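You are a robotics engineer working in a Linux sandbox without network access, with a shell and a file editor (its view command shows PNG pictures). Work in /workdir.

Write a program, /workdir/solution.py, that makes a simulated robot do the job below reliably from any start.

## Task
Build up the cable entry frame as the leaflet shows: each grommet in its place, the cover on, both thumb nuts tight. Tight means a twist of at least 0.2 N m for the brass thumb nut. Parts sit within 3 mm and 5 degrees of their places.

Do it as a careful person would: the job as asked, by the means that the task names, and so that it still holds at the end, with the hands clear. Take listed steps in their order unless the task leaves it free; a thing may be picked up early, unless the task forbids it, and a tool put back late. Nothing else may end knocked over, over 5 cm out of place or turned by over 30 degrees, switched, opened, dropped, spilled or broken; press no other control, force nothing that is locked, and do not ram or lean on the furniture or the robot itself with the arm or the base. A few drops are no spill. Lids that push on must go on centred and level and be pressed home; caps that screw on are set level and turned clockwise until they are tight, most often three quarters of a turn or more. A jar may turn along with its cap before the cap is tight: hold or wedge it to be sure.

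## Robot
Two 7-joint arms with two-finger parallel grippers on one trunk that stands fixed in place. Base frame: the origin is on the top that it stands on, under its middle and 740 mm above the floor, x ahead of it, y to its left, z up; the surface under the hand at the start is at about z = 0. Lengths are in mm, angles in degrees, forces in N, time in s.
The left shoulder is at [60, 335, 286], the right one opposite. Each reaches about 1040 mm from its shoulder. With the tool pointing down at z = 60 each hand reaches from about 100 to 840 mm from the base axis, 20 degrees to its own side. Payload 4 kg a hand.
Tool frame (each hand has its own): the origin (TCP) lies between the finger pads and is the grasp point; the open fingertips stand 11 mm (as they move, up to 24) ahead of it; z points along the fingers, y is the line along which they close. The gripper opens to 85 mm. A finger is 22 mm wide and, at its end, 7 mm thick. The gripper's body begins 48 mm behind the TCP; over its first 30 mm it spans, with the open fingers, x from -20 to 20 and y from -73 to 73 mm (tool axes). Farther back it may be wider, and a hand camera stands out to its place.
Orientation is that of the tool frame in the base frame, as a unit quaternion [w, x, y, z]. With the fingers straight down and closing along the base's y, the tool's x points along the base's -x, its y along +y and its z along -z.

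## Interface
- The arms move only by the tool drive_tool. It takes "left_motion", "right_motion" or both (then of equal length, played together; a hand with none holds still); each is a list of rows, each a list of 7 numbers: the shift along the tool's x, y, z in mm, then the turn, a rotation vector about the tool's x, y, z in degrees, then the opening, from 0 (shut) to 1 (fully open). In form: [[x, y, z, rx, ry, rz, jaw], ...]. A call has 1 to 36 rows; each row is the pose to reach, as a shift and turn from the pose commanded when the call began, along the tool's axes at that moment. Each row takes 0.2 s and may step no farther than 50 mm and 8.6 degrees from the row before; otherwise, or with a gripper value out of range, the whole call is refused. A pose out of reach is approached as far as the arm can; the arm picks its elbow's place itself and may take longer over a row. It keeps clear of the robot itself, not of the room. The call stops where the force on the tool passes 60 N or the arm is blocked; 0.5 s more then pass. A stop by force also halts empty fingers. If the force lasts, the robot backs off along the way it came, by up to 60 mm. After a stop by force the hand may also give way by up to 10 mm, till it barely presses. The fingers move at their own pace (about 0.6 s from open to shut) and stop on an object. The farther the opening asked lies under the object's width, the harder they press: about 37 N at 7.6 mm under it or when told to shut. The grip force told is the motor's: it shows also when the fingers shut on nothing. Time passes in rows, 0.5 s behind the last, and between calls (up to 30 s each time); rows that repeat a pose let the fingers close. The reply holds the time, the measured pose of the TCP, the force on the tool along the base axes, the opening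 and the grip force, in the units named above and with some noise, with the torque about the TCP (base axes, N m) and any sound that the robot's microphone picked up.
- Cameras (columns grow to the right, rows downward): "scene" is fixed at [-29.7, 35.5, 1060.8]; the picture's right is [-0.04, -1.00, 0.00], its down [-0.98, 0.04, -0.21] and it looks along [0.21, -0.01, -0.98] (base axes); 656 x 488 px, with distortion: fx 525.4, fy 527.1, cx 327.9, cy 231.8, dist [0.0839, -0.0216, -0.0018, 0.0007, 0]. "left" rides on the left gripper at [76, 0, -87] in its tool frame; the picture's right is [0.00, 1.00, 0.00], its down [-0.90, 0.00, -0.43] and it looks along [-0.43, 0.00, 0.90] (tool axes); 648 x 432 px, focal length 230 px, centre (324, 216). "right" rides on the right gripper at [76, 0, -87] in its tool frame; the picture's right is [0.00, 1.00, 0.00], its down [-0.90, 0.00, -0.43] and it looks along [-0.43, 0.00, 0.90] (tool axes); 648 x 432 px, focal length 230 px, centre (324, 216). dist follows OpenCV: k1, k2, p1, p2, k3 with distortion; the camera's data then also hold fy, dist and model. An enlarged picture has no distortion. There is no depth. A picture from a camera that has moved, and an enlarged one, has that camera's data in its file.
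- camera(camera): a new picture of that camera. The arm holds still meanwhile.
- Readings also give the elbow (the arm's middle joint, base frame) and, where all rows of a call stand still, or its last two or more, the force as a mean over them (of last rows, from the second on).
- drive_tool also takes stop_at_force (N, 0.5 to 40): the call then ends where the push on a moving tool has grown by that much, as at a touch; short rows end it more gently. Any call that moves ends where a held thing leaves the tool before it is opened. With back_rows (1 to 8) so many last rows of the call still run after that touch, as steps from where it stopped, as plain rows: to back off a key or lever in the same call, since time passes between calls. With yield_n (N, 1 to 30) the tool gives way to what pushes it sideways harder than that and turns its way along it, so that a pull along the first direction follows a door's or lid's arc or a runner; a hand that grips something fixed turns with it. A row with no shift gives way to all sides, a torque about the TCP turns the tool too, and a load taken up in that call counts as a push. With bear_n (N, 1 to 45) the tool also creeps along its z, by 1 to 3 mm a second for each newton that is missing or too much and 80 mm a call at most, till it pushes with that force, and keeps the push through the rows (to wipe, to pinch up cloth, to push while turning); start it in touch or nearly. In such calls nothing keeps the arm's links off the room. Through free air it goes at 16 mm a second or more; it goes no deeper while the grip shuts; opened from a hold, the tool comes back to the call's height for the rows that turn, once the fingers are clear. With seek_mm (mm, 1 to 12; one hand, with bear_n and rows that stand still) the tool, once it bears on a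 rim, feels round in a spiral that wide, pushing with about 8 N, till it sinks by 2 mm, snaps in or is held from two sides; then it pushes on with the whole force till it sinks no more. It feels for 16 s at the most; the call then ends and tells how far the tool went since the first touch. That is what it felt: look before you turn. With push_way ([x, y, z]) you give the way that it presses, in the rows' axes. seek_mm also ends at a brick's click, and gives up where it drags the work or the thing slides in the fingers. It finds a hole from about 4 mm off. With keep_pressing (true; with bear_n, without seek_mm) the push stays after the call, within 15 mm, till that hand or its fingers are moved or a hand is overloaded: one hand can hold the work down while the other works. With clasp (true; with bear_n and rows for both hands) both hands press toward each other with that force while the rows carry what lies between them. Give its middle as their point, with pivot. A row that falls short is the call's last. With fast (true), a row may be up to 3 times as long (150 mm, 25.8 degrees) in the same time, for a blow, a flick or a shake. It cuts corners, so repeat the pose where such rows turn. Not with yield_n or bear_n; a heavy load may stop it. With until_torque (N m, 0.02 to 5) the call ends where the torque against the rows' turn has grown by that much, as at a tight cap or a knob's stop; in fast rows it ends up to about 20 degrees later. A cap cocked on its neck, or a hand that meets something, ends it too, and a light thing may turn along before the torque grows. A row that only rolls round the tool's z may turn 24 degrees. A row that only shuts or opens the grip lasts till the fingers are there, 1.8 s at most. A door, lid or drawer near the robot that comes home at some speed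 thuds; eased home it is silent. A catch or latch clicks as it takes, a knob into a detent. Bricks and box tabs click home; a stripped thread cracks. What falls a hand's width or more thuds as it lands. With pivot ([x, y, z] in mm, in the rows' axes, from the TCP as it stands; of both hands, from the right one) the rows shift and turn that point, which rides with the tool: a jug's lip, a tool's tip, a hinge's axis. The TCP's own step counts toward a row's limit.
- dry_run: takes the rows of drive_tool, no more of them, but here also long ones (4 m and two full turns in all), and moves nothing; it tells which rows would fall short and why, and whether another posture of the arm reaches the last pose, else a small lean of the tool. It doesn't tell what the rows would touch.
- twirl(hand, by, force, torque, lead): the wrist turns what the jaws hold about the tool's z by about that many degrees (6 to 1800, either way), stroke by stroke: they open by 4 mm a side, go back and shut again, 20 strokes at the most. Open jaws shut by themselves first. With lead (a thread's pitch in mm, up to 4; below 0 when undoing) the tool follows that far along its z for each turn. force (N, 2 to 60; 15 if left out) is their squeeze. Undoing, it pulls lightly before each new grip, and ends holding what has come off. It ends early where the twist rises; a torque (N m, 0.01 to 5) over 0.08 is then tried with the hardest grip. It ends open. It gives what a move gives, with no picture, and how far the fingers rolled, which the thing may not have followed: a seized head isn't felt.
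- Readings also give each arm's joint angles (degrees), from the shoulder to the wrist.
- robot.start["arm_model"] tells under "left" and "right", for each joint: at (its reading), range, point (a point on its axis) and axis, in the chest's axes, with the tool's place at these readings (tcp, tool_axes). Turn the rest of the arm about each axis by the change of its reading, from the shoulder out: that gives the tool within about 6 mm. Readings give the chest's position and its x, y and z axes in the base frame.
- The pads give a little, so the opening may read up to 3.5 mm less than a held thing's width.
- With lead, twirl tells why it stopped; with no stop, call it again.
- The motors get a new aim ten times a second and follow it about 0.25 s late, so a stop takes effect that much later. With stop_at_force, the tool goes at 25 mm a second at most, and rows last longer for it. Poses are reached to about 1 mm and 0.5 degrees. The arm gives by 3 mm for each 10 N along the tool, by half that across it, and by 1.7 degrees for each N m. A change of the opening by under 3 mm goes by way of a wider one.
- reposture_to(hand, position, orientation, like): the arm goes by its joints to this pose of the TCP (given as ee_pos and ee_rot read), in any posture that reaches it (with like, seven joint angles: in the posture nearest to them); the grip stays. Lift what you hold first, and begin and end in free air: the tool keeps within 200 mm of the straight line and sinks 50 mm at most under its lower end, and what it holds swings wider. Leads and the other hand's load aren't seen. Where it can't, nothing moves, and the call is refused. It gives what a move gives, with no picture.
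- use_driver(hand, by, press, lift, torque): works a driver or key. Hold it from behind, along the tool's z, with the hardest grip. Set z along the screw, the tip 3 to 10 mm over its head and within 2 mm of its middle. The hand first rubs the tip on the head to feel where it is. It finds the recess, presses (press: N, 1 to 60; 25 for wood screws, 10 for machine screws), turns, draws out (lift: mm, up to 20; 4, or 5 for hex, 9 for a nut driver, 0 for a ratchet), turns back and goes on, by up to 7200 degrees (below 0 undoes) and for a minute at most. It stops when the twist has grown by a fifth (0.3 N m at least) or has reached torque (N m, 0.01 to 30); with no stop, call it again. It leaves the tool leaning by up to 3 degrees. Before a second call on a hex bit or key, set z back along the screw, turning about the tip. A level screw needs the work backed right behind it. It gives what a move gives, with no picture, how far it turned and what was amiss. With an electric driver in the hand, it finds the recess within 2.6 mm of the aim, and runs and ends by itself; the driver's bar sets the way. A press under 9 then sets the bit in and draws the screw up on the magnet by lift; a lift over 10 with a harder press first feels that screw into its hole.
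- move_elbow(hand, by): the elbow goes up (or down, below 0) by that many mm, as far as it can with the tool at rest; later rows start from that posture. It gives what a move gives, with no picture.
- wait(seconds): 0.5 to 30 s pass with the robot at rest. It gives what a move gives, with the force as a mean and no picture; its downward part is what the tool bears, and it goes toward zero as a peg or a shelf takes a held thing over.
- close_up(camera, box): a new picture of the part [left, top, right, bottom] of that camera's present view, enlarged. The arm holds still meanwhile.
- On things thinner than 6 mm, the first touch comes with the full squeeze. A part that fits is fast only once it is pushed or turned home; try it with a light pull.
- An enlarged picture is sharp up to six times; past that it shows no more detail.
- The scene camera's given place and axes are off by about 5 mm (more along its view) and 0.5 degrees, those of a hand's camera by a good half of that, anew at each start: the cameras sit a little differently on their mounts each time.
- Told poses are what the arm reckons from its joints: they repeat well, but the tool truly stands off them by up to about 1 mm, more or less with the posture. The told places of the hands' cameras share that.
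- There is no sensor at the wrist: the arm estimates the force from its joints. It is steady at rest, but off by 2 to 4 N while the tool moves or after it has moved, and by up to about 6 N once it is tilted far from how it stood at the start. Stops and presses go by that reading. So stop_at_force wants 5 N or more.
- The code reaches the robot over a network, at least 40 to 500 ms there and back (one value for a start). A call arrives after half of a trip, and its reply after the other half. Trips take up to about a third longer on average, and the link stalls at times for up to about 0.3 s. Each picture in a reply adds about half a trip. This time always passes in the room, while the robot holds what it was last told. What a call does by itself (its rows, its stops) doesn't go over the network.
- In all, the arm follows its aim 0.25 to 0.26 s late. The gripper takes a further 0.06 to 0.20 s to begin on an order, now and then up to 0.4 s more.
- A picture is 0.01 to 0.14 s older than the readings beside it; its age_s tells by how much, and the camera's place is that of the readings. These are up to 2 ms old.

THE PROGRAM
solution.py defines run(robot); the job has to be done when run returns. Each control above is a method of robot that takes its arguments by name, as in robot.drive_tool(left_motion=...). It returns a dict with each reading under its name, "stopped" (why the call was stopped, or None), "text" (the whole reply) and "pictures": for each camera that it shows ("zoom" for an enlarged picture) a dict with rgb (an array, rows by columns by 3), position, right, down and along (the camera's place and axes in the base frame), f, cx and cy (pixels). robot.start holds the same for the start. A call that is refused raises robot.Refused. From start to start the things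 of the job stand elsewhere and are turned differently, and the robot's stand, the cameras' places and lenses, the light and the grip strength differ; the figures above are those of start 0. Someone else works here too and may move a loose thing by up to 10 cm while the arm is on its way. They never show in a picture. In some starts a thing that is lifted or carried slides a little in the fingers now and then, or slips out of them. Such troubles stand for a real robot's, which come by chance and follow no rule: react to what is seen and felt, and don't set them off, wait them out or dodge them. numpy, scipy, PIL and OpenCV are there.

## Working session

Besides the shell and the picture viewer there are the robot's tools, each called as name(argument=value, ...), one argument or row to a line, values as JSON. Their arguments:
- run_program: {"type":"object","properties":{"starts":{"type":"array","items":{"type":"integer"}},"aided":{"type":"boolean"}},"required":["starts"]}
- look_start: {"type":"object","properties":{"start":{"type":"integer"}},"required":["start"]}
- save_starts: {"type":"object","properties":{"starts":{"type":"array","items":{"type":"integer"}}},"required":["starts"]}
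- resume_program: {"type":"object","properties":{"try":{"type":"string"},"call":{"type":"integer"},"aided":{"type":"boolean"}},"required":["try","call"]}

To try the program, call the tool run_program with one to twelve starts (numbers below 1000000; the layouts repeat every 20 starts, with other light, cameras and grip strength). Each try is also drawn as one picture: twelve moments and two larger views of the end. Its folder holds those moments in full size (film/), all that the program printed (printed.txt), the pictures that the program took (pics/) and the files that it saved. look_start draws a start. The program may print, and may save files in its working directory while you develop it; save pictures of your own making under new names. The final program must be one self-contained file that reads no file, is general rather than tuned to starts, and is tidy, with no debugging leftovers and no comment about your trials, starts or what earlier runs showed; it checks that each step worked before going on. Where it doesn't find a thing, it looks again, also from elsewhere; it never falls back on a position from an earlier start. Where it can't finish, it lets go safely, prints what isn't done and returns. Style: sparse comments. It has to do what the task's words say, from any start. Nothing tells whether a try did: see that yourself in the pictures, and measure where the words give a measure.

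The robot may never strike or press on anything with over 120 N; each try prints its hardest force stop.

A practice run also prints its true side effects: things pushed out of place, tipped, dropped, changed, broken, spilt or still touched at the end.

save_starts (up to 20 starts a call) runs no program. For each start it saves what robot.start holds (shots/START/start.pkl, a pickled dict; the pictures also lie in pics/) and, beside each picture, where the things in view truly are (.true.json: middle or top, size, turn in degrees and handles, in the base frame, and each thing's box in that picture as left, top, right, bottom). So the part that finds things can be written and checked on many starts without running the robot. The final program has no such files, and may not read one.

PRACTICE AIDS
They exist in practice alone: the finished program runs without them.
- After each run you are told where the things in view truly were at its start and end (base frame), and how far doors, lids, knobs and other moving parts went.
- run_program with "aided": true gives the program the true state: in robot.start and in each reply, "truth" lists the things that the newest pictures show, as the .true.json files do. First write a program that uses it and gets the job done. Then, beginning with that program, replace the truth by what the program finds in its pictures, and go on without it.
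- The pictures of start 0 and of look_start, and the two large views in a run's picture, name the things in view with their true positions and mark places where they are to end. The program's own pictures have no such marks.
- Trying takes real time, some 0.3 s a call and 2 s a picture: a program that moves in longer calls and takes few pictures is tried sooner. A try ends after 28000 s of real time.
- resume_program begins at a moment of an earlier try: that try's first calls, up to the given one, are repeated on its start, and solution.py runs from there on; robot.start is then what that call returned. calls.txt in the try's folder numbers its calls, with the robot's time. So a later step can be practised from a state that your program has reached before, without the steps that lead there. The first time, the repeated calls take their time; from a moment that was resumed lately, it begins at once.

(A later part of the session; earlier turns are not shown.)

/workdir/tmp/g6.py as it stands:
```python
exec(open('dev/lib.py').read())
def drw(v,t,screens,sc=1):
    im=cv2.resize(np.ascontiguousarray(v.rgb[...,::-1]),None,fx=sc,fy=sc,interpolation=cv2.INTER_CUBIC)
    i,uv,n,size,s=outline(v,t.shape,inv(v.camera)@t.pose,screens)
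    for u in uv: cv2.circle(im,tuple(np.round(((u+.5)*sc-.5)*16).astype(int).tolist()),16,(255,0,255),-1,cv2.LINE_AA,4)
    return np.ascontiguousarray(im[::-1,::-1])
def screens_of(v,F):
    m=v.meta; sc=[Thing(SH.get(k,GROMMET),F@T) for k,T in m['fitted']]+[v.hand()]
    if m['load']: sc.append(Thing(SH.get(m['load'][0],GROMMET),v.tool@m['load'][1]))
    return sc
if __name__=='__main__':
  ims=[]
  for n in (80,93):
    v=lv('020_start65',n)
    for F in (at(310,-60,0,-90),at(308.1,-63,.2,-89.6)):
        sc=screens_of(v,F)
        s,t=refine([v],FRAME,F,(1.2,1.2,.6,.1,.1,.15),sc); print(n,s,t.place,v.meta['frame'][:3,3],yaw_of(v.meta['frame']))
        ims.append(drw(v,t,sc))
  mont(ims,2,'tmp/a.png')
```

```bash
cd /workdir; cat src/60_job*
```

```text
# ---------------------------------------------------------------- the job

STRIPS = ((300, 450, 150), (370, 400, 100), (240, 440, 130))
NUT_LANDING = 5.7
TIGHT = 0.2


def name_of(part):
    return part.kind + " grommet" * (part.shape is GROMMET)


def sits_in(part, seat):
    """Whether a grommet or the cover is in its seat, or a nut on its stud."""
    off = inv(seat.pose) @ part.pose
    if part.shape is NUT:
        return norm(off[:2, 3]) < 3 and off[2, 3] < NUT_LANDING + 4 and off[2, 2] > 0.95
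    return norm(off[:2, 3]) < 2 and off[2, 3] < 3.5 and np.abs(off.diagonal()).min() > 0.996


class Job:
    def __init__(self, robot):
        self.robot = robot
        self.arms = [Arm(robot, "left"), Arm(robot, "right")]
        self.scene = Scene(self.arms)
        self.active = self.load = self.source = None
        self.steps, self.doubts = [], []
        self.width, self.viewpoint, self.unsure = 0.0, 0, True

    # ------------------------------------------------------------ moving about

    def travel(self, arm, goal, jaw=None, then=None):
        """Takes a hand to a pose by a free way, if there is one and it can go on from there."""
        if self.active and self.active is not arm:
            self.park(self.active)
        self.active = arm
        if arm.flipped() and not self.load:
            arm.unwind()
        for _ in range(2):
            for way in itertools.islice(self.scene.ways(arm, goal, max(arm.opening, jaw or 0), self.load), 5):
                if arm.reaches(way if then is None else way + [then]):
                    arm.check(arm.go(*way, jaw=jaw, step=30 if self.load else 45))
                    return True
            if not arm.unwind():
                break
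        return False

    def park(self, arm):
        arm.unwind()
        places = [(x, arm.side * y, 330) for x, y in ((300, 520), (350, 450))]
        if not any(self.travel(arm, hand_pose(place, arm.side * 90), 85) for place in places):
            raise Trouble(f"the {arm.name} hand finds no way to its rest")
        self.active = None

    def regard(self, points, stands, margin=10.0):
        """Pictures of the points, each from the next of the tool poses that an arm can take."""
        for stand in stands:
            for arm in sorted(self.arms, key=lambda a: self.scene.strain(a, stand) + (a is not self.active)):
                if np.isfinite(self.scene.strain(arm, stand)) and self.travel(arm, stand, 85):
                    yield arm.look(points, margin)
                    break

    # ------------------------------------------------------------ looking round

    def calibrate(self, arm):
        found = []
        for x in (300, 360, 240):
            self.travel(arm, hand_pose((x, arm.side * 450, 330), arm.side * 90))
            views = []
            for jaw in (34, 85):
                arm.go(jaw=jaw)
                views.insert(0, arm.look(apply(arm.tool, pads_shape(arm.opening).corners), 3))
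            found.append(find_mount(views))
            if found[-1][0] > 0.7:
                break
        support, mount = best_of(found)
        arm.mount = mount if support > 0.5 else arm.mount

    def survey(self):
        """Looks over the whole bench and takes stock of all that lies on it."""
        scene, views = self.scene, []
        x, outer, inner = STRIPS[self.viewpoint % len(STRIPS)]
        first, second = sorted(self.arms, key=lambda a: a is not self.active)
        for arm, y in ((first, inner), (first, outer), (second, outer), (second, inner)):
            if self.travel(arm, hand_pose((x, arm.side * y, 330), arm.side * 90), 85):
                views += [arm.look(grid(165, 170, step=165) + (middle, arm.side * y, 0), 2) for middle in (165, 475)]
        bench = bare_bench(views) if views else np.zeros(1, bool)
        if not bench.any():
            raise Trouble("the bench is not seen")
        far, field = cells_of(bench)[:, 0].max() - 35, edge_field(views, 9)
        scene.frame = scene.frame or next(iter(find_frame(views, field)), None)
        scene.leaflet = next(iter(find_leaflet(views, far)), scene.leaflet)
        if not scene.frame or not scene.leaflet:
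            self.viewpoint += 1
            raise Trouble("the frame or the leaflet is not seen")
        scene.bench, scene.loose = bench, []
        scene.furniture = [scene.leaflet, Thing(WALL, at(max(far, scene.leaflet.corners[:, 0].max())))]
        scene.furniture += find_trays(views, field, scene.things())
        if not any(seat.shape is COVER for seat in scene.fitted):
            scene.loose += sorted(find_covers(views, field, scene.things()), key=self.distrust)[:1]
        scene.loose += find_parts(views, bench, scene.things())

    def frame_views(self, height):
        """Pictures of the frame from the side that should bear the mark."""
        frame = self.scene.frame
        stands = [hand_pose(apply(frame.pose, (0, -ahead * height, height)), yaw_of(frame.pose) + 90 + turn)
                  for ahead, turn in ((0.22, 0), (0.22, 30), (0.22, -30), (0.03, 0), (0.03, 40), (0.03, -40))]
        corners = [(x, -10, z) for x in (-88, 88) for z in (20, 107)]
        return itertools.islice(self.regard(apply(frame.pose, corners), stands, height / 8), 2)

    def find_mark(self):
        for _ in range(2):
            for view in self.frame_views(160):
                support, frame = best_of(refine([view], FRAME, self.scene.frame.pose @ at(x), (2, 2, 1, 0.2, 0.2, 1),
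                                                reaches=(3, 2, 1.2, 0.7, 0.5)) for x in (0, -4, 4, -8, 8))
                if support > 0.45:
                    self.scene.frame = frame
                if shows_mark(view, self.scene.frame):
                    return
            self.scene.frame.pose = self.scene.frame.pose @ at(yaw=180)
        raise Trouble("the orange mark is not seen on the frame")

    def distrust(self, part):
        doubts = sum(part.kind == kind and norm(part.place - place) < 15 for kind, place in self.doubts)
        return 30 * doubts + 400 * max(0, 0.55 - part.support)

    def missing(self):
        """The kinds of which fewer parts are surely seen than are still needed."""
        seen = Counter(part.kind for part in self.scene.loose if self.distrust(part) < 10)
        return Counter(seat.kind for seat in self.open_seats()) - seen

    def search_frame(self):
        scene = self.scene
        for view in self.frame_views(240):
            self.measure_frame(view, [])
            seats = [scene.on_frame(seat) for seat in self.open_seats()]
            scene.loose += find_strays(view, scene.frame, seats, self.missing(), scene.things())
            if not self.missing():
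                break

    def read_leaflet(self):
        leaflet = self.scene.leaflet
        stands = [hand_pose(apply(leaflet.pose, (x, y, 330)), yaw)
                  for x, y in ((-30, -270), (-30, -220), (40, -250)) for yaw in (90, -90)]
        for view in self.regard(apply(leaflet.pose @ SHEET, grid(85, 55, step=5) + DRAWN_CELLS.mean(axis=0)), stands):
            rows = read_drawing(view, leaflet)
            if rows:
                return rows
        raise Trouble("the leaflet cannot be read")

    def prepare(self):
        self.find_mark()
        rows = self.read_leaflet()
        print("The leaflet shows, from the mark on: bottom row", *rows[0], "- top row", *rows[1])
        self.steps = [[Thing(GROMMET, at((c - 2) * PITCH, 0, FLOOR + (r + 0.5) * ROW), kind)
                       for c, kind in enumerate(row)] for r, row in enumerate(rows)]
        self.steps.append([Thing(COVER, at(z=POST_TOP + 6.5), "cover")])
        self.steps.append([Thing(NUT, at(x, 0, POST_TOP + 20.5), "nut") for x in (-STUD_X, STUD_X)])

    # ------------------------------------------------------------ taking a part

    def plan(self, part, seat, near=False):
        direct = self.scene.grasp(part, seat, self.active, True, near)
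        if direct[0] < 12:
            return direct
        cost, grasp = self.scene.grasp(part, seat, self.active, False, near)
        best = min(direct, (cost + 12, grasp), key=lambda p: p[0])
        return best if best[1] or part.place[2] > FLOOR else self.scene.drag(part, seat)

    def choose(self):
        """The part to take next and its seat: first what lies on the frame, then sure parts that are easy to take."""
        scene, seats = self.scene, self.next_seats()
        strays = [(seat not in seats, norm(scene.on_frame(seat).place - part.place), part, seat)
                  for part in scene.loose if part.place[2] > FLOOR for seat in self.open_seats() if seat.kind == part.kind]
        if strays:
            return min(strays, key=lambda s: s[:2])[2:]
        options = [(self.distrust(part) + norm(part.place - self.active.aim[:3, 3]) / 300, part, seat)
                   for seat in seats for part in scene.loose if part.kind == seat.kind]
        if not options or min(self.distrust(o[1]) for o in options) > 10 and self.viewpoint < len(STRIPS):
            self.viewpoint += 1
            raise Trouble("nothing is seen of: " + ", ".join(map(name_of, seats)))
        best = (np.inf, None, None)
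        for cost, part, seat in sorted(options, key=lambda o: o[0]):
            if cost + 2 < best[0]:
                best = min(best, (cost + self.plan(part, seat)[0], part, seat), key=lambda b: b[0])
        if best[1] is None:
            self.viewpoint += 1
            raise Trouble("there is no room to take: " + ", ".join(map(name_of, seats)))
        return best[1:]

    def look_again(self, arm, part):
        def likely(fits):
            return [f for f in fits if f[1] and view.shows(f[1], others) and self.scene.frame.gap(f[1]) > -3.5]

        view, others = arm.look(part.corners, 16), self.scene.things(but=part)
        if not view.shows(part, others):
            return
        ground, found = floor_under(part.place, others), []
        floor = max(ground, part.corners[:, 2].min())
        for k, (level, leans) in enumerate([(z, (0,)) for z in (ground, floor, ground + 7, ground + 14)] + [(floor, (12, 24))]):
            support, seen = recognise(view, part.shape, part.place, level, others, leans)
            found += likely([(support - 0.01 * k, seen)])
            if best_of(found)[0] > 0.78:
                break
        else:
            starts = search(view, part.shape, [part.pose], grid(6, 6, 9), 0.8, view.screens(others, part.corners))
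            found += likely(refine([view], part.shape, T, (3, 3, 2, 4, 4, 8), others) for T in starts)
        support, seen = best_of(found)
        if support < 0.56:
            self.doubts.append((part.kind, part.place))
            raise Trouble(f"the {name_of(part)} is not where it was seen")
        part.pose, part.support = seen.pose, 1.0
        for tray in others:
            if tray.shape is TRAY and tray.gap(part) < 12:
                support, seen = refine([view], TRAY, tray.pose, (2, 2, 0.3, 0.1, 0.1, 0.5), [part], (3, 2, 1.2, 0.7))
                tray.pose = seen.pose if support > 0.4 else tray.pose

    def close_in(self, part, seat):
        """Brings a hand over a part and returns the grasp that suits it as seen from there."""
        seen = False
        for _ in range(12):
            grasp = self.plan(part, seat, seen)[1]
            if not grasp:
                break
            arm, above = grasp.arm, at(z=HOVER) @ grasp.tool
            off = inv(arm.aim) @ above
            if seen and arm is self.active and norm(off[:3, 3]) < 12 and norm(turn_of(off)) < 20:
                if arm.reaches([above, grasp.tool]):
                    return grasp
            elif self.travel(arm, above, grasp.jaw, grasp.tool):
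                self.look_again(arm, part)
                seen = True
                continue
            self.scene.failed.append((arm, grasp.tool))
        self.doubts.append((part.kind, part.place))
        raise Trouble(f"no hand gets at the {name_of(part)}")

    def holds(self):
        return self.load is not None and self.width - 4.5 < self.active.opening < self.width + 3

    def held(self):
        return self.load.to(self.active.tool @ self.load.pose)

    def take(self, grasp, part):
        arm = grasp.arm
        arm.check(arm.go(at(z=HOVER - 10) @ grasp.tool, jaw=grasp.jaw))
        if not arm.go(grasp.tool, stop_at_force=10):
            self.scene.failed.append((arm, grasp.tool))
            arm.check(False)
        arm.go(jaw=grasp.width - 9)
        self.load, self.width, self.source = part.to(inv(arm.tool) @ part.pose), grasp.width, arm.tool
        if not self.holds():
            raise Trouble(f"the fingers missed the {name_of(part)}")
        self.scene.loose.remove(part)
        rise = max(HOVER, POST_TOP + 25 - part.place[2]) if part.gap(self.scene.frame) < 3 else HOVER
        arm.check(arm.go(at(z=rise) @ arm.aim, step=20))

    def drag_out(self, grasp):
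        arm = grasp.arm
        arm.check(arm.go(at(z=15) @ grasp.tool, jaw=0))
        arm.go(at(z=-4) @ grasp.tool, stop_at_force=6)
        arm.go(pose(grasp.pull) @ arm.aim, step=3, bear_n=8, push_way=(-arm.aim[2, :3]).tolist())
        arm.check(arm.go(at(z=HOVER) @ arm.tool))
        self.unsure = True

    def measure_load(self, view):
        held = self.load.to(view.tool @ self.load.pose)
        support, seen = in_hand(view, held)
        if not self.holds():
            raise Trouble(f"the {name_of(held)} is no longer held")
        if support > 0.35:
            self.load = held.to(inv(view.tool) @ seen.pose)

    def release(self, rise=HOVER):
        arm, self.load = self.active, None
        arm.go(jaw=min(85, arm.opening + 9))
        back = arm.aim @ at(z=-15)
        arm.check(arm.go(back, lifted(arm, back, back[2, 3] + rise - 15), step=30))

    def put_down(self):
        """Sets the load on a free spot, upright if the grip allows, so that it can be taken anew."""
        arm, seat = self.active, next(s for s in self.open_seats() if s.shape is self.load.shape)
        self.measure_load(arm.look(self.held().corners, 14))
        for tool in itertools.chain(itertools.islice(self.scene.set_downs(arm, self.load, seat), 10), [self.source]):
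            if self.travel(arm, at(z=25) @ tool, then=tool):
                arm.go(at(z=-3) @ tool, stop_at_force=8)
                if self.holds() and arm.tool[2, 3] - tool[2, 3] > 3:
                    self.measure_load(arm.look(self.held().corners, 14))
                    if self.held().corners[:, 2].min() > 4:
                        continue
                self.scene.loose.append(self.held())
                self.unsure |= topples(self.held().pose)
                return self.release()
        raise Trouble(f"there is no free spot for the {name_of(self.load)}")

    # ------------------------------------------------------------ fitting a part

    def measure_frame(self, view, screens):
        scene = self.scene
        screens = screens + [scene.on_frame(seat) for seat in scene.fitted]
        found = [refine([view], FRAME, scene.frame.pose @ at(x), (1.2, 1.2, 0.6, 0.1, 0.1, 0.15), screens)
                 for x in (0, -3, 3)]
        support, frame = best_of((support - 0.05 * (k > 0), frame) for k, (support, frame) in enumerate(found))
        scene.frame = frame if support > 0.4 else scene.frame

    def insert(self, seat):
        """Lowers the load into its seat; tells whether it got there."""
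        arm, scene, shape = self.active, self.scene, seat.shape
        entry = (POST_TOP if shape is GROMMET else STUD_TOP) + shape.high[2] - seat.place[2]
        landing = NUT_LANDING if shape is NUT else 0.0
        aside = 30 * scene.frame.pose[:3, 1] * (shape is COVER)
        for push in (12, 18, 25):
            tools = scene.seatings(arm, self.load, seat, self.width)
            if not any(self.travel(arm, pose(aside + (entry + 25) * UP) @ T, then=T) for T in tools):
                scene.failed += [(arm, T) for T in tools]
                return False
            near = apply(scene.frame.pose, grid(30, 10, 20, 10) + (seat.place[0], 0, seat.place[2] + entry - 20))
            view = arm.look(np.r_[self.held().corners, near], 6)
            self.measure_load(view)
            self.measure_frame(view, [self.load.to(view.tool @ self.load.pose)])
            tools = scene.seatings(arm, self.load, seat, self.width)
            tools = [T for T in tools if angle_between(arm.aim, T) < 25]
            if not tools:
                return False
            arm.check(arm.go(at(z=entry + 12) @ tools[0], step=30))
            arm.check(arm.settle(at(z=entry + 3) @ tools[0], 0.8 if shape is GROMMET else 0.4))
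            arm.go(at(z=landing - 3) @ tools[0], stop_at_force=8 if shape is NUT else push)
            arm.check(self.holds())
            short = self.held().place[2] - scene.on_frame(seat).place[2] - landing
            if short < 2.5 and self.start_thread() if shape is NUT else short < 2.2:
                return True
            arm.check(arm.go(at(z=tools[0][2, 3] + entry + 15 - arm.aim[2, 3]) @ arm.aim, step=20))
        return False

    def start_thread(self):
        """Turns the held nut onto its stud and tries it with a light pull."""
        arm = self.active
        centre, start = self.held().place, arm.tool
        turns = np.linspace(0, 2 * NUT_START, 33)
        arm.follow([at(*centre - (1.2 + turn / 360) * UP, -turn) @ pose(-centre) @ start for turn in turns])
        low = arm.tool
        arm.go(at(z=5) @ low)
        arm.check(self.holds())
        return arm.tool[2, 3] - low[2, 3] < 2.5

    def stroke_start(self, arm, seat):
        place = self.scene.on_frame(seat).place + (tip_depth(25) - 3.5) * UP
        return hand_pose(place, arm.easy_yaw(place) + NUT_START)

    def reach_for_nut(self, nut, seat):
        """Brings open fingers round a nut that already sits on its stud."""
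        for arm in sorted(self.arms, key=lambda a: self.scene.strain(a, self.stroke_start(a, seat))):
            if self.travel(arm, at(z=HOVER) @ self.stroke_start(arm, seat), 40, self.stroke_start(arm, seat)):
                self.measure_frame(arm.look(nut.corners, 40), [nut])
                return arm.check(arm.go(self.stroke_start(arm, seat), stop_at_force=10))
        raise Trouble("no hand gets at the nut on its stud")

    def tighten(self, seat):
        """Runs the nut down till it has twice both stopped a stroke and stood up to a slow twist."""
        arm, self.load, proofs = self.active, None, 0
        for _ in range(30):
            arm.go(jaw=36)
            arm.check(arm.roll(arm.wind(arm.aim) - NUT_START, arm.aim) and arm.settle(self.stroke_start(arm, seat), 0.6))
            arm.go(jaw=0)
            if arm.opening < 20:
                raise Trouble("the nut is not on its stud")
            if not arm.roll(2 * NUT_START, at(z=-0.8) @ arm.aim, until_torque=TIGHT):
                proofs += arm.resists(1.1 * TIGHT)
            if proofs == 2:
                return
        raise Trouble("the nut does not come tight")

    def check_seat(self, seat):
        scene = self.scene
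        target = scene.on_frame(seat)
        view = self.active.look(np.r_[target.corners, target.corners + 20 * UP], 14)
        self.measure_frame(view, [target])
        support, seen = over_seat(view, scene.on_frame(seat), scene.things())
        if support < 0.5 or seen.place[2] - scene.on_frame(seat).place[2] > 3.5:
            raise Trouble(f"the {name_of(seat)} is not seen in its seat")

    def fit_next(self):
        part, seat = self.choose()
        if seat in self.next_seats() and sits_in(part, self.scene.on_frame(seat)):
            if seat.shape is NUT:
                self.reach_for_nut(part, seat)
            self.scene.loose.remove(part)
        else:
            grasp = self.close_in(part, seat)
            if grasp.pull is not None:
                return self.drag_out(grasp)
            self.take(grasp, part)
            if not grasp.direct or seat not in self.next_seats():
                return self.put_down()
            if not self.insert(seat):
                raise Trouble(f"the {name_of(seat)} does not go into its seat")
        if seat.shape is NUT:
            self.tighten(seat)
        if seat.shape is NUT or self.load:
            self.release(max(HOVER, STUD_TOP - seat.place[2] + 10))
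            self.check_seat(seat)
        self.scene.fitted.append(seat)

    # ------------------------------------------------------------ the whole of it

    def clear_hand(self):
        if self.holds():
            self.put_down()
        elif self.active and self.active.tool[2, 3] < 250:
            self.release(HOVER + 20)
        self.load = None

    def open_seats(self):
        return [seat for step in self.steps for seat in step if seat not in self.scene.fitted]

    def next_seats(self):
        """The open seats of the first step that is not complete."""
        left = self.open_seats()
        return [seat for step in self.steps if left[0] in step for seat in step if seat in left]

    def work(self):
        for arm in self.arms:
            self.calibrate(arm)
        setbacks = 0
        for _ in range(60):
            try:
                if self.unsure:
                    self.clear_hand()
                    self.survey()
                    if self.missing():
                        self.search_frame()
                    self.unsure = False
                if not self.steps:
                    self.prepare()
                if not self.open_seats():
                    return
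                self.fit_next()
            except (Trouble, self.robot.Refused) as trouble:
                print("Looking again:", trouble)
                self.unsure, setbacks = True, setbacks + 1
                if setbacks > 15:
                    return

    def finish(self):
        try:
            self.clear_hand()
            if self.active:
                self.park(self.active)
        except (Trouble, self.robot.Refused) as trouble:
            print("The hands are not clear:", trouble)
        missing = [name_of(seat) for seat in self.open_seats()]
        if not self.steps:
            print("Not done: nothing is fitted.")
        elif missing:
            print("Not done, still to be fitted:", ", ".join(missing))
        else:
            print("Done: all grommets are in place, the cover is on and both nuts are tight.")


def run(robot):
    job = Job(robot)
    try:
        job.work()
    except (Trouble, robot.Refused) as trouble:
        print("Giving up:", trouble)
    job.finish()
```

```bash
cd /workdir; cat dev/log.py dev/drop.py dev/lib.py dev/sub.py; cat tmp/L; cat tmp/g7.py
```

```text
import pickle as _pk, time as _time, traceback as _tb
np.set_printoptions(precision=1, suppress=True, linewidth=250)
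_LOG = open('log.txt', 'w'); _META = []; _J = {}
def _log(*a):
    print('%6.1f %5.0f' % (_J.get('t', 0), _time.process_time()), *a, file=_LOG, flush=True)
def _d(x):
    if isinstance(x, Thing): return f'<{x.kind} {x.place} yaw{yaw_of(x.pose):.1f} z{np.round(x.pose[2, :3], 2).tolist()} s{x.support:.2f}>'
    if isinstance(x, Grasp): return f'<grasp {x.arm.name} {_d(x.tool)} w{x.width:.0f} j{x.jaw:.0f} direct={x.direct}>'
    if isinstance(x, Arm): return x.name
    if isinstance(x, View): return f'view{x.number}'
    if isinstance(x, np.ndarray) and x.shape == (4, 4): return f'[{x[:3, 3]} h{heading(x):.1f} {lean_of(x)[:2]}]'
    if isinstance(x, (tuple, list)): return '(' + ', '.join(map(_d, x)) + ')'
    if isinstance(x, float): return '%.2f' % x
    return str(x)[:80]
def _wrap(owner, name, before=False, after=None):
    f = getattr(owner, name) if owner else globals()[name]
    def g(*a, **k):
        if before: _log('>', name, _d(list(a[1:] if owner else a)))
        r = f(*a, **k)
        if after: _log('  =', name, after(r, *a))
        return r
    setattr(owner, name, g) if owner else globals().__setitem__(name, g)
def _read(self, reply, f=Arm.read):
    f(self, reply); self.reply = reply; _J['t'] = reply['time_s']
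Arm.read = _read
def _look(self, *a, f=Arm.look, **k):
    v = f(self, *a, **k); v.number = len(_META)
    job = _J['job']
    _META.append(dict(png=cv2.imencode('.png', v.rgb)[1], f=v.f, cx=v.centre[0] + .5, cy=v.centre[1] + .5, tool=v.tool, mount=v.mount, opening=v.opening, arm=self.name,
                      load=None if job.load is None else (job.load.kind, job.load.pose), frame=job.scene.frame and job.scene.frame.pose, fitted=[(s.kind, s.pose) for s in job.scene.fitted]))
    _pk.dump(_META[-1], open(f'v{v.number:03d}.pk', 'wb')); _META[-1] = None
    _log('  look', v.number, self.name, 'f%.0f' % v.f)
    return v
Arm.look = _look
_wrap(Arm, 'follow', after=lambda r, a, poses: f"{a.name} {len(poses)} {_d(a.tool)} err{a.tool[:3, 3] - poses[-1][:3, 3]} F{a.reply[a.name + '_force']} Tz{a.reply[a.name + '_torque'][2]} o{a.opening} g{a.reply[a.name + '_grasp_force']} q{np.round(a.joints).astype(int).tolist()} {'' if r else 'FAILED'} {(a.stopped or '')[:90]} {a.reply.get('sound', '')}")
def _reaches(self, goals, f=Arm.reaches):
    dry = self.robot.dry_run; texts = []
    class R:
        Refused = self.robot.Refused
        def dry_run(_, **k):
            try: r = dry(**k)
            except Exception as e: texts.append('REFUSED ' + str(e)); raise
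            texts.append(r['text']); return r
    robot, self.robot = self.robot, R()
    try: r = f(self, goals)
    finally: self.robot = robot
    if not r: _log('  UNREACHED', self.name, _d(goals), texts)
    return r
Arm.reaches = _reaches
for _n in ('take', 'insert', 'put_down', 'tighten', 'survey', 'park', 'release', 'clear_hand', 'search_frame', 'reach_for_nut', 'drag_out'): _wrap(Job, _n, True)
_wrap(Job, 'survey', after=lambda r, j: '\n      '.join(map(_d, [j.scene.frame, *j.scene.furniture, *j.scene.loose])))
_wrap(Job, 'choose', after=lambda r, *a: _d(r))
_wrap(Job, 'plan', after=lambda r, *a: _d(r))
_wrap(Job, 'insert', after=lambda r, *a: r)
_wrap(Job, 'start_thread', after=lambda r, *a: r)
_wrap(Job, 'tighten', after=lambda r, *a: r)
_wrap(Arm, 'resists', after=lambda r, a, t: f'{r} {(a.stopped or "")[:100]}')
_wrap(None, 'over_seat', after=lambda r, v, s, *a: '%.2f h %.2f %s' % (r[0], r[1].place[2] - s.place[2], _d(s)))
_wrap(None, 'find_strays', after=lambda r, *a: _d(r) + str(dict(a[3])))
def _unwind(self, f=Arm.unwind):
    q = self.joints; r = f(self)
    if q is not self.joints: _log('  UNWIND', self.name, q, '->', self.joints, r, _d(self.tool))
    return r
Arm.unwind = _unwind
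_wrap(Job, 'look_again', after=lambda r, j, a, p: _d(p))
_wrap(Job, 'measure_load', after=lambda r, j, v: f'{j.load.place} lean {np.round(j.load.pose[:2, 2] * 57.3, 1)}')
_wrap(Job, 'measure_frame', after=lambda r, j, *a: _d(j.scene.frame))
_wrap(None, 'in_hand', after=lambda r, *a: '%.2f' % r[0])
_wrap(None, 'find_mount', after=lambda r, *a: '%.2f' % r[0])
_wrap(None, 'shows_mark', after=lambda r, *a: r)
def _refine(views, shape, *a, f=refine, **k):
    r = f(views, shape, *a, **k)
    if shape is FRAME and r[0] > 0.3: _log('    frame fit %.2f' % r[0], _d(r[1]))
    return r
refine = _refine
def _recognise(view, *a, f=recognise, **k):
    r = f(view, *a, **k)
    if view.tool[2, 3] < 235 or r[0] > 0.5 and view.tool[2, 3] < 250: _log('    recognise', _d(r))
    return r
recognise = _recognise
def _init(self, robot, f=Job.__init__):
    f(self, robot); _J['job'] = self
Job.__init__ = _init
_print = print
def print(*a, **k):
    _print(*a, **k)
    if 'file' not in k: _log('PRINT', *a)
_run = run
def run(robot):
    _run(robot)
    job = _J['job']
    if DEV_FINAL and job.steps:
        try:
            next(job.frame_views(200)); job.park(job.active)
        except Exception as e: _print('DEV final look failed', repr(e))
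    _print('t %.0f cpu %.0f looks %d mem %d' % (_J['t'], _time.process_time(), len(_META), __import__('resource').getrusage(0).ru_maxrss // 1024))
DEV_FINAL = True

import random as _rnd
_PLAN = {}
def _drop(job, why):
    arm = job.active; jaw = arm.jaw
    _log('INJECT', why, _d(job.load.to(arm.tool @ job.load.pose))); _print('INJECT %.0f' % _J['t'], why, job.load.kind)
    arm.go(jaw=job.width + 14); arm.go(jaw=jaw)
    raise Trouble('injected slip')
def _insert(self, seat, f=Job.insert):
    k = len(self.scene.fitted)
    if not _PLAN:
        r = _rnd.Random(str(self.robot.start['left_ee_pos']))
        for n in r.sample(range(10), 1): _PLAN[n] = r.choice(['over', 'rib', 'wrong', 'side', 'transit', 'transit'])
        _PLAN[10] = r.choice(['over', 'side', 'side', 'transit', 'transit'])
        for n in (11, 12): _PLAN[n] = r.choice(['over', 'low', 'wrong', 'side', 'transit', 'transit'])
        _PLAN['r'] = r
    how, r = _PLAN.pop(k, None), _PLAN['r']
    if how:
        arm, scene, shape = self.active, self.scene, seat.shape
        entry = (POST_TOP if shape is GROMMET else STUD_TOP) + shape.high[2] - seat.place[2]
        tools = scene.seatings(arm, self.load, seat, self.width)
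        s = -1 if seat.place[0] > 0 else 1
        d = {'over': (0, 0, 25), 'low': (0, 0, 3), 'rib': (13 * s, 0, 25), 'wrong': (26 * s, 0, 10), 'side': (0, r.choice([-30, 30]) if shape is COVER else r.choice([-14, 14]), 25),
             'transit': (r.uniform(-60, 60), r.choice([-1, 1]) * r.uniform(40, 90), 25)}[how]
        for T in tools:
            if self.travel(arm, pose(scene.frame.pose[:3, :3] @ d + entry * UP) @ T): _drop(self, how)
    return f(self, seat)
Job.insert = _insert
import glob,pickle,os,json
for _f in sorted(glob.glob('/workdir/src/*.py')):
    exec(compile(open(_f).read(),_f,'exec'))
np.set_printoptions(precision=2,suppress=True,linewidth=200)
import sys; sys.path.insert(0,'/workdir/dev')
from mont import mont
M0=np.eye(4); M0[:3,:3]=np.c_[[0,1,0],[-0.9028,0,-0.43],[-0.43,0,0.9028]]; M0[:3,:3]=Rotation.from_matrix(M0[:3,:3]).as_matrix(); M0[:3,3]=[76.3,0,-86.8]
def oldview(f,h,mount=None):
    p,s=pickle.load(open(f,'rb'))
    C=Rotation.from_matrix(np.c_[p['right'],p['down'],p['along']]).as_matrix()
    T=np.eye(4); T[:3,:3]=C@M0[:3,:3].T; T[:3,3]=s[h+'_ee_pos']
    v=View(p,T,M0 if mount is None else mount,s[h+'_opening']); v.name=os.path.basename(f)[:-4]
    return v
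def draw(view,items,scale=1,rot=True,col=(0,255,0)):
    im=np.ascontiguousarray(view.rgb[...,::-1])
    im=cv2.resize(im,None,fx=scale,fy=scale,interpolation=cv2.INTER_CUBIC)
    for shape,local,screens in items:
        i,uv,n,size,sc=outline(view,shape,local,screens)
        for u in uv: cv2.circle(im,tuple(np.round(((u+.5)*scale-.5)*16).astype(int).tolist()),14,col,-1,cv2.LINE_AA,4)
    return np.ascontiguousarray(im[::-1,::-1]) if rot else im
def fitdims(terms,x0,spread,reaches):
    """like fit but shapes may change with x"""
    x0=np.array(x0,float);x=x0.copy();spread=np.array(spread,float)
    for reach in reaches:
        found=[]
        for view,shape,local,screens in terms(x):
            i,uv,n,size,scale=outline(view,shape,local,screens)
            if len(i)==0: found.append((shape.index[i],shape.share[i],uv,n,size,size,size+1)); continue
            off,st=nearest_edges(view,uv,n,max(2,reach*np.median(scale)))
            found.append((shape.index[i],shape.share[i],uv+off[:,None]*n,n,size,np.clip((st-.012)/.03,0,1),scale))
        size,trust,scale=(np.concatenate([f[k] for f in found]) for k in(4,5,6))
        def misfit(y):
            o=[]
            for (view,shape,local,_),f in zip(terms(y),found):
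                e=shape.edges[f[0]];p=e[:,0]+(e[:,1]-e[:,0])*f[1][:,None]
                o.append(((view.pixels(apply(local,p))-f[2])*f[3]).sum(1))
            return np.concatenate(o)/scale
        err=misfit(x);J=np.stack([(misfit(x+.01*e)-err)/.01 for e in np.eye(len(x))],1)
        width=np.maximum(.35*reach,.6/scale);step=np.zeros(len(x))
        for _ in range(6):
            w=size*trust/(1+((err+J@step)/width)**2)**2/(3*width)**2
            H=J.T@(J*w[:,None])+np.diag(spread**-2)
            step=-np.linalg.solve(H,J.T@(w*err)+(x-x0)/spread**2)
        x=x+step
        sup=(size*np.minimum(1,3*trust)*(np.abs(err+J@step)<np.maximum(.3,1/scale))).sum()/size.sum()
    return x,sup,np.sqrt(np.diag(np.linalg.inv(H)))
def ldv(f,mount=None):
    p=pickle.load(open(f,'rb'))
    v=View(p,p['tool'],p['mount'] if mount is None else mount,p['opening']); v.name=os.path.basename(f)[:-4]
    return v
sys.path.insert(0,'/workdir/tmp')
from truth import truth
def rdir(i): return f'/workdir/runs/{"010" if i<10 else "011"}_start{i}'
POSES=('left_out','left_in','right_in','right_out')
def sviews(i,kinds=('0','1')): return [ldv(f'{rdir(i)}/{p}_{k}.pkl') for p in POSES for k in kinds]
def ortho(views,res=2.0,z=0,xr=(-100,760),yr=(-760,760)):
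    X,Y=np.meshgrid(np.arange(xr[1],xr[0],-res),np.arange(yr[1],yr[0],-res),indexing='ij')
    P=np.stack([X,Y,np.full_like(X,z)],-1)
    out=np.zeros(P.shape,np.uint8);best=np.full(X.shape,1e9)
    for v in views:
        uv=v.project(P);ok=v.inside(uv,0)
        d=norm(P-v.on_level(np.array([324,216.]),z))+(2000 if v.f<240 else 0)
        if v.f<240: ok&=uv[...,1]<255
        ok&=d<best
        out[ok]=sample(v.rgb,uv)[ok];best[ok]=d[ok]
    return np.ascontiguousarray(out[...,::-1])
def lv(run,n):
    d=glob.glob(f'/workdir/runs/{run}')[0]; p=pickle.load(open(f'{d}/v{n:03d}.pk','rb')); p['rgb']=cv2.imdecode(p['png'],1)
    v=View(p,p['tool'],p['mount'],p['opening']); v.name=f'{run}/{n}'; v.meta=p
    return v
SH={'nut':NUT,'cover':COVER}
def show(run,ns,cols=3,out='tmp/a.png'):
    ims=[]
    for n in ns:
        im=np.ascontiguousarray(lv(run,n).rgb[::-1,::-1,::-1]); cv2.putText(im,str(n),(5,20),0,.7,(0,255,255),2); ims.append(im)
    mont(ims,cols,out)
def sub(p,*pairs):
    s=open(p).read()
    for a,b in pairs:
        assert s.count(a)==1,(p,a,s.count(a)); s=s.replace(a,b)
    open(p,'w').write(s)
#!/bin/sh
# usage: L run t0 t1 [a|s]
awk -v a=$2 -v b=$3 -v all=$4 '/^ +</{if(on&&all=="s")print;next} {on=($1>=a&&$1<=b)} on&&/UNREACHED/{n++; if(n<3){i=index($0,"would fall"); print $1,"UNREACHED",$4,substr($0,i+17,110)}; next} on{n=0} on&&!/frame fit|measure_frame/&&(all=="a"||!(/= follow/&&!/FAILED/)&&!/in_hand|= plan| look [0-9]/)' /workdir/runs/$1/log.txt | sed 's/  */ /g' | cut -c1-${W:-200}
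exec(open('tmp/g6.py').read().split("if __name__")[0])
import re
exec(open('tmp/d2.py').read().split("\nif __name__")[0]) if 0 else None
def cases(d):
    last=None
    for l in open(d+'/log.txt'):
        if re.search(r' look \d',l): last=int(l.split('look')[1].split()[0])
        if '= measure_frame' in l: yield last,np.array(l.split('[')[1].split(']')[0].split(),float)
for d in sorted(sum([glob.glob('runs/'+p) for p in sys.argv[1:]],[])):
    run=d.split('/')[-1]; hist=[]; out=[]; C=list(cases(d))
    med=np.median([c[1] for c in C[:24]],axis=0); true=np.array([round(med[0]/10)*10,round(med[1]/10)*10,0])
    for n,old in C:
        v=lv(run,n); m=v.meta
        if not hist: hist.append(m['frame'])
        if not any(k=='cover' for k,_ in m['fitted']):
            hist.append(lv(run,n+1).meta['frame']); continue
        if len(out)>9: break
        A=np.median(hist,axis=0); A=pose(A[:3,3],turn_of(A))
        sc=[Thing(SH.get(k,GROMMET),A@T) for k,T in m['fitted'] if k!='cover']
        if m['load']: sc.append(Thing(SH.get(m['load'][0],GROMMET),v.tool@m['load'][1]))
        else: sc+=[Thing(NUT,A@at(x,0,99)) for x in (-75,75)]
        f=[refine([v],COVERED_FRAME,A@at(x),(1.2,1.2,.6,.1,.1,.15),sc) for x in (0,-2,2)]
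        s,t=best_of((s-.03*norm(t.place-A[:3,3])**2,t) for s,t in f)
        s2,t2=refine([v],FRAME,t.pose,(.6,.6,.3,.1,.1,.1),sc+[Thing(COVER,t.pose@at(z=85))],(1,.7,.5,.4))
        out.append('%s%d old%s new%s %.2f pol%s %.2f'%('L' if m['load'] else ' ',n,(old-true)[:2].round(1),(t.place-true)[:2].round(1),s,(t2.place-true)[:2].round(1),s2))
    print(run,true,(A[:3,3]-true).round(1)); print('\n'.join('   '+o for o in out))
```

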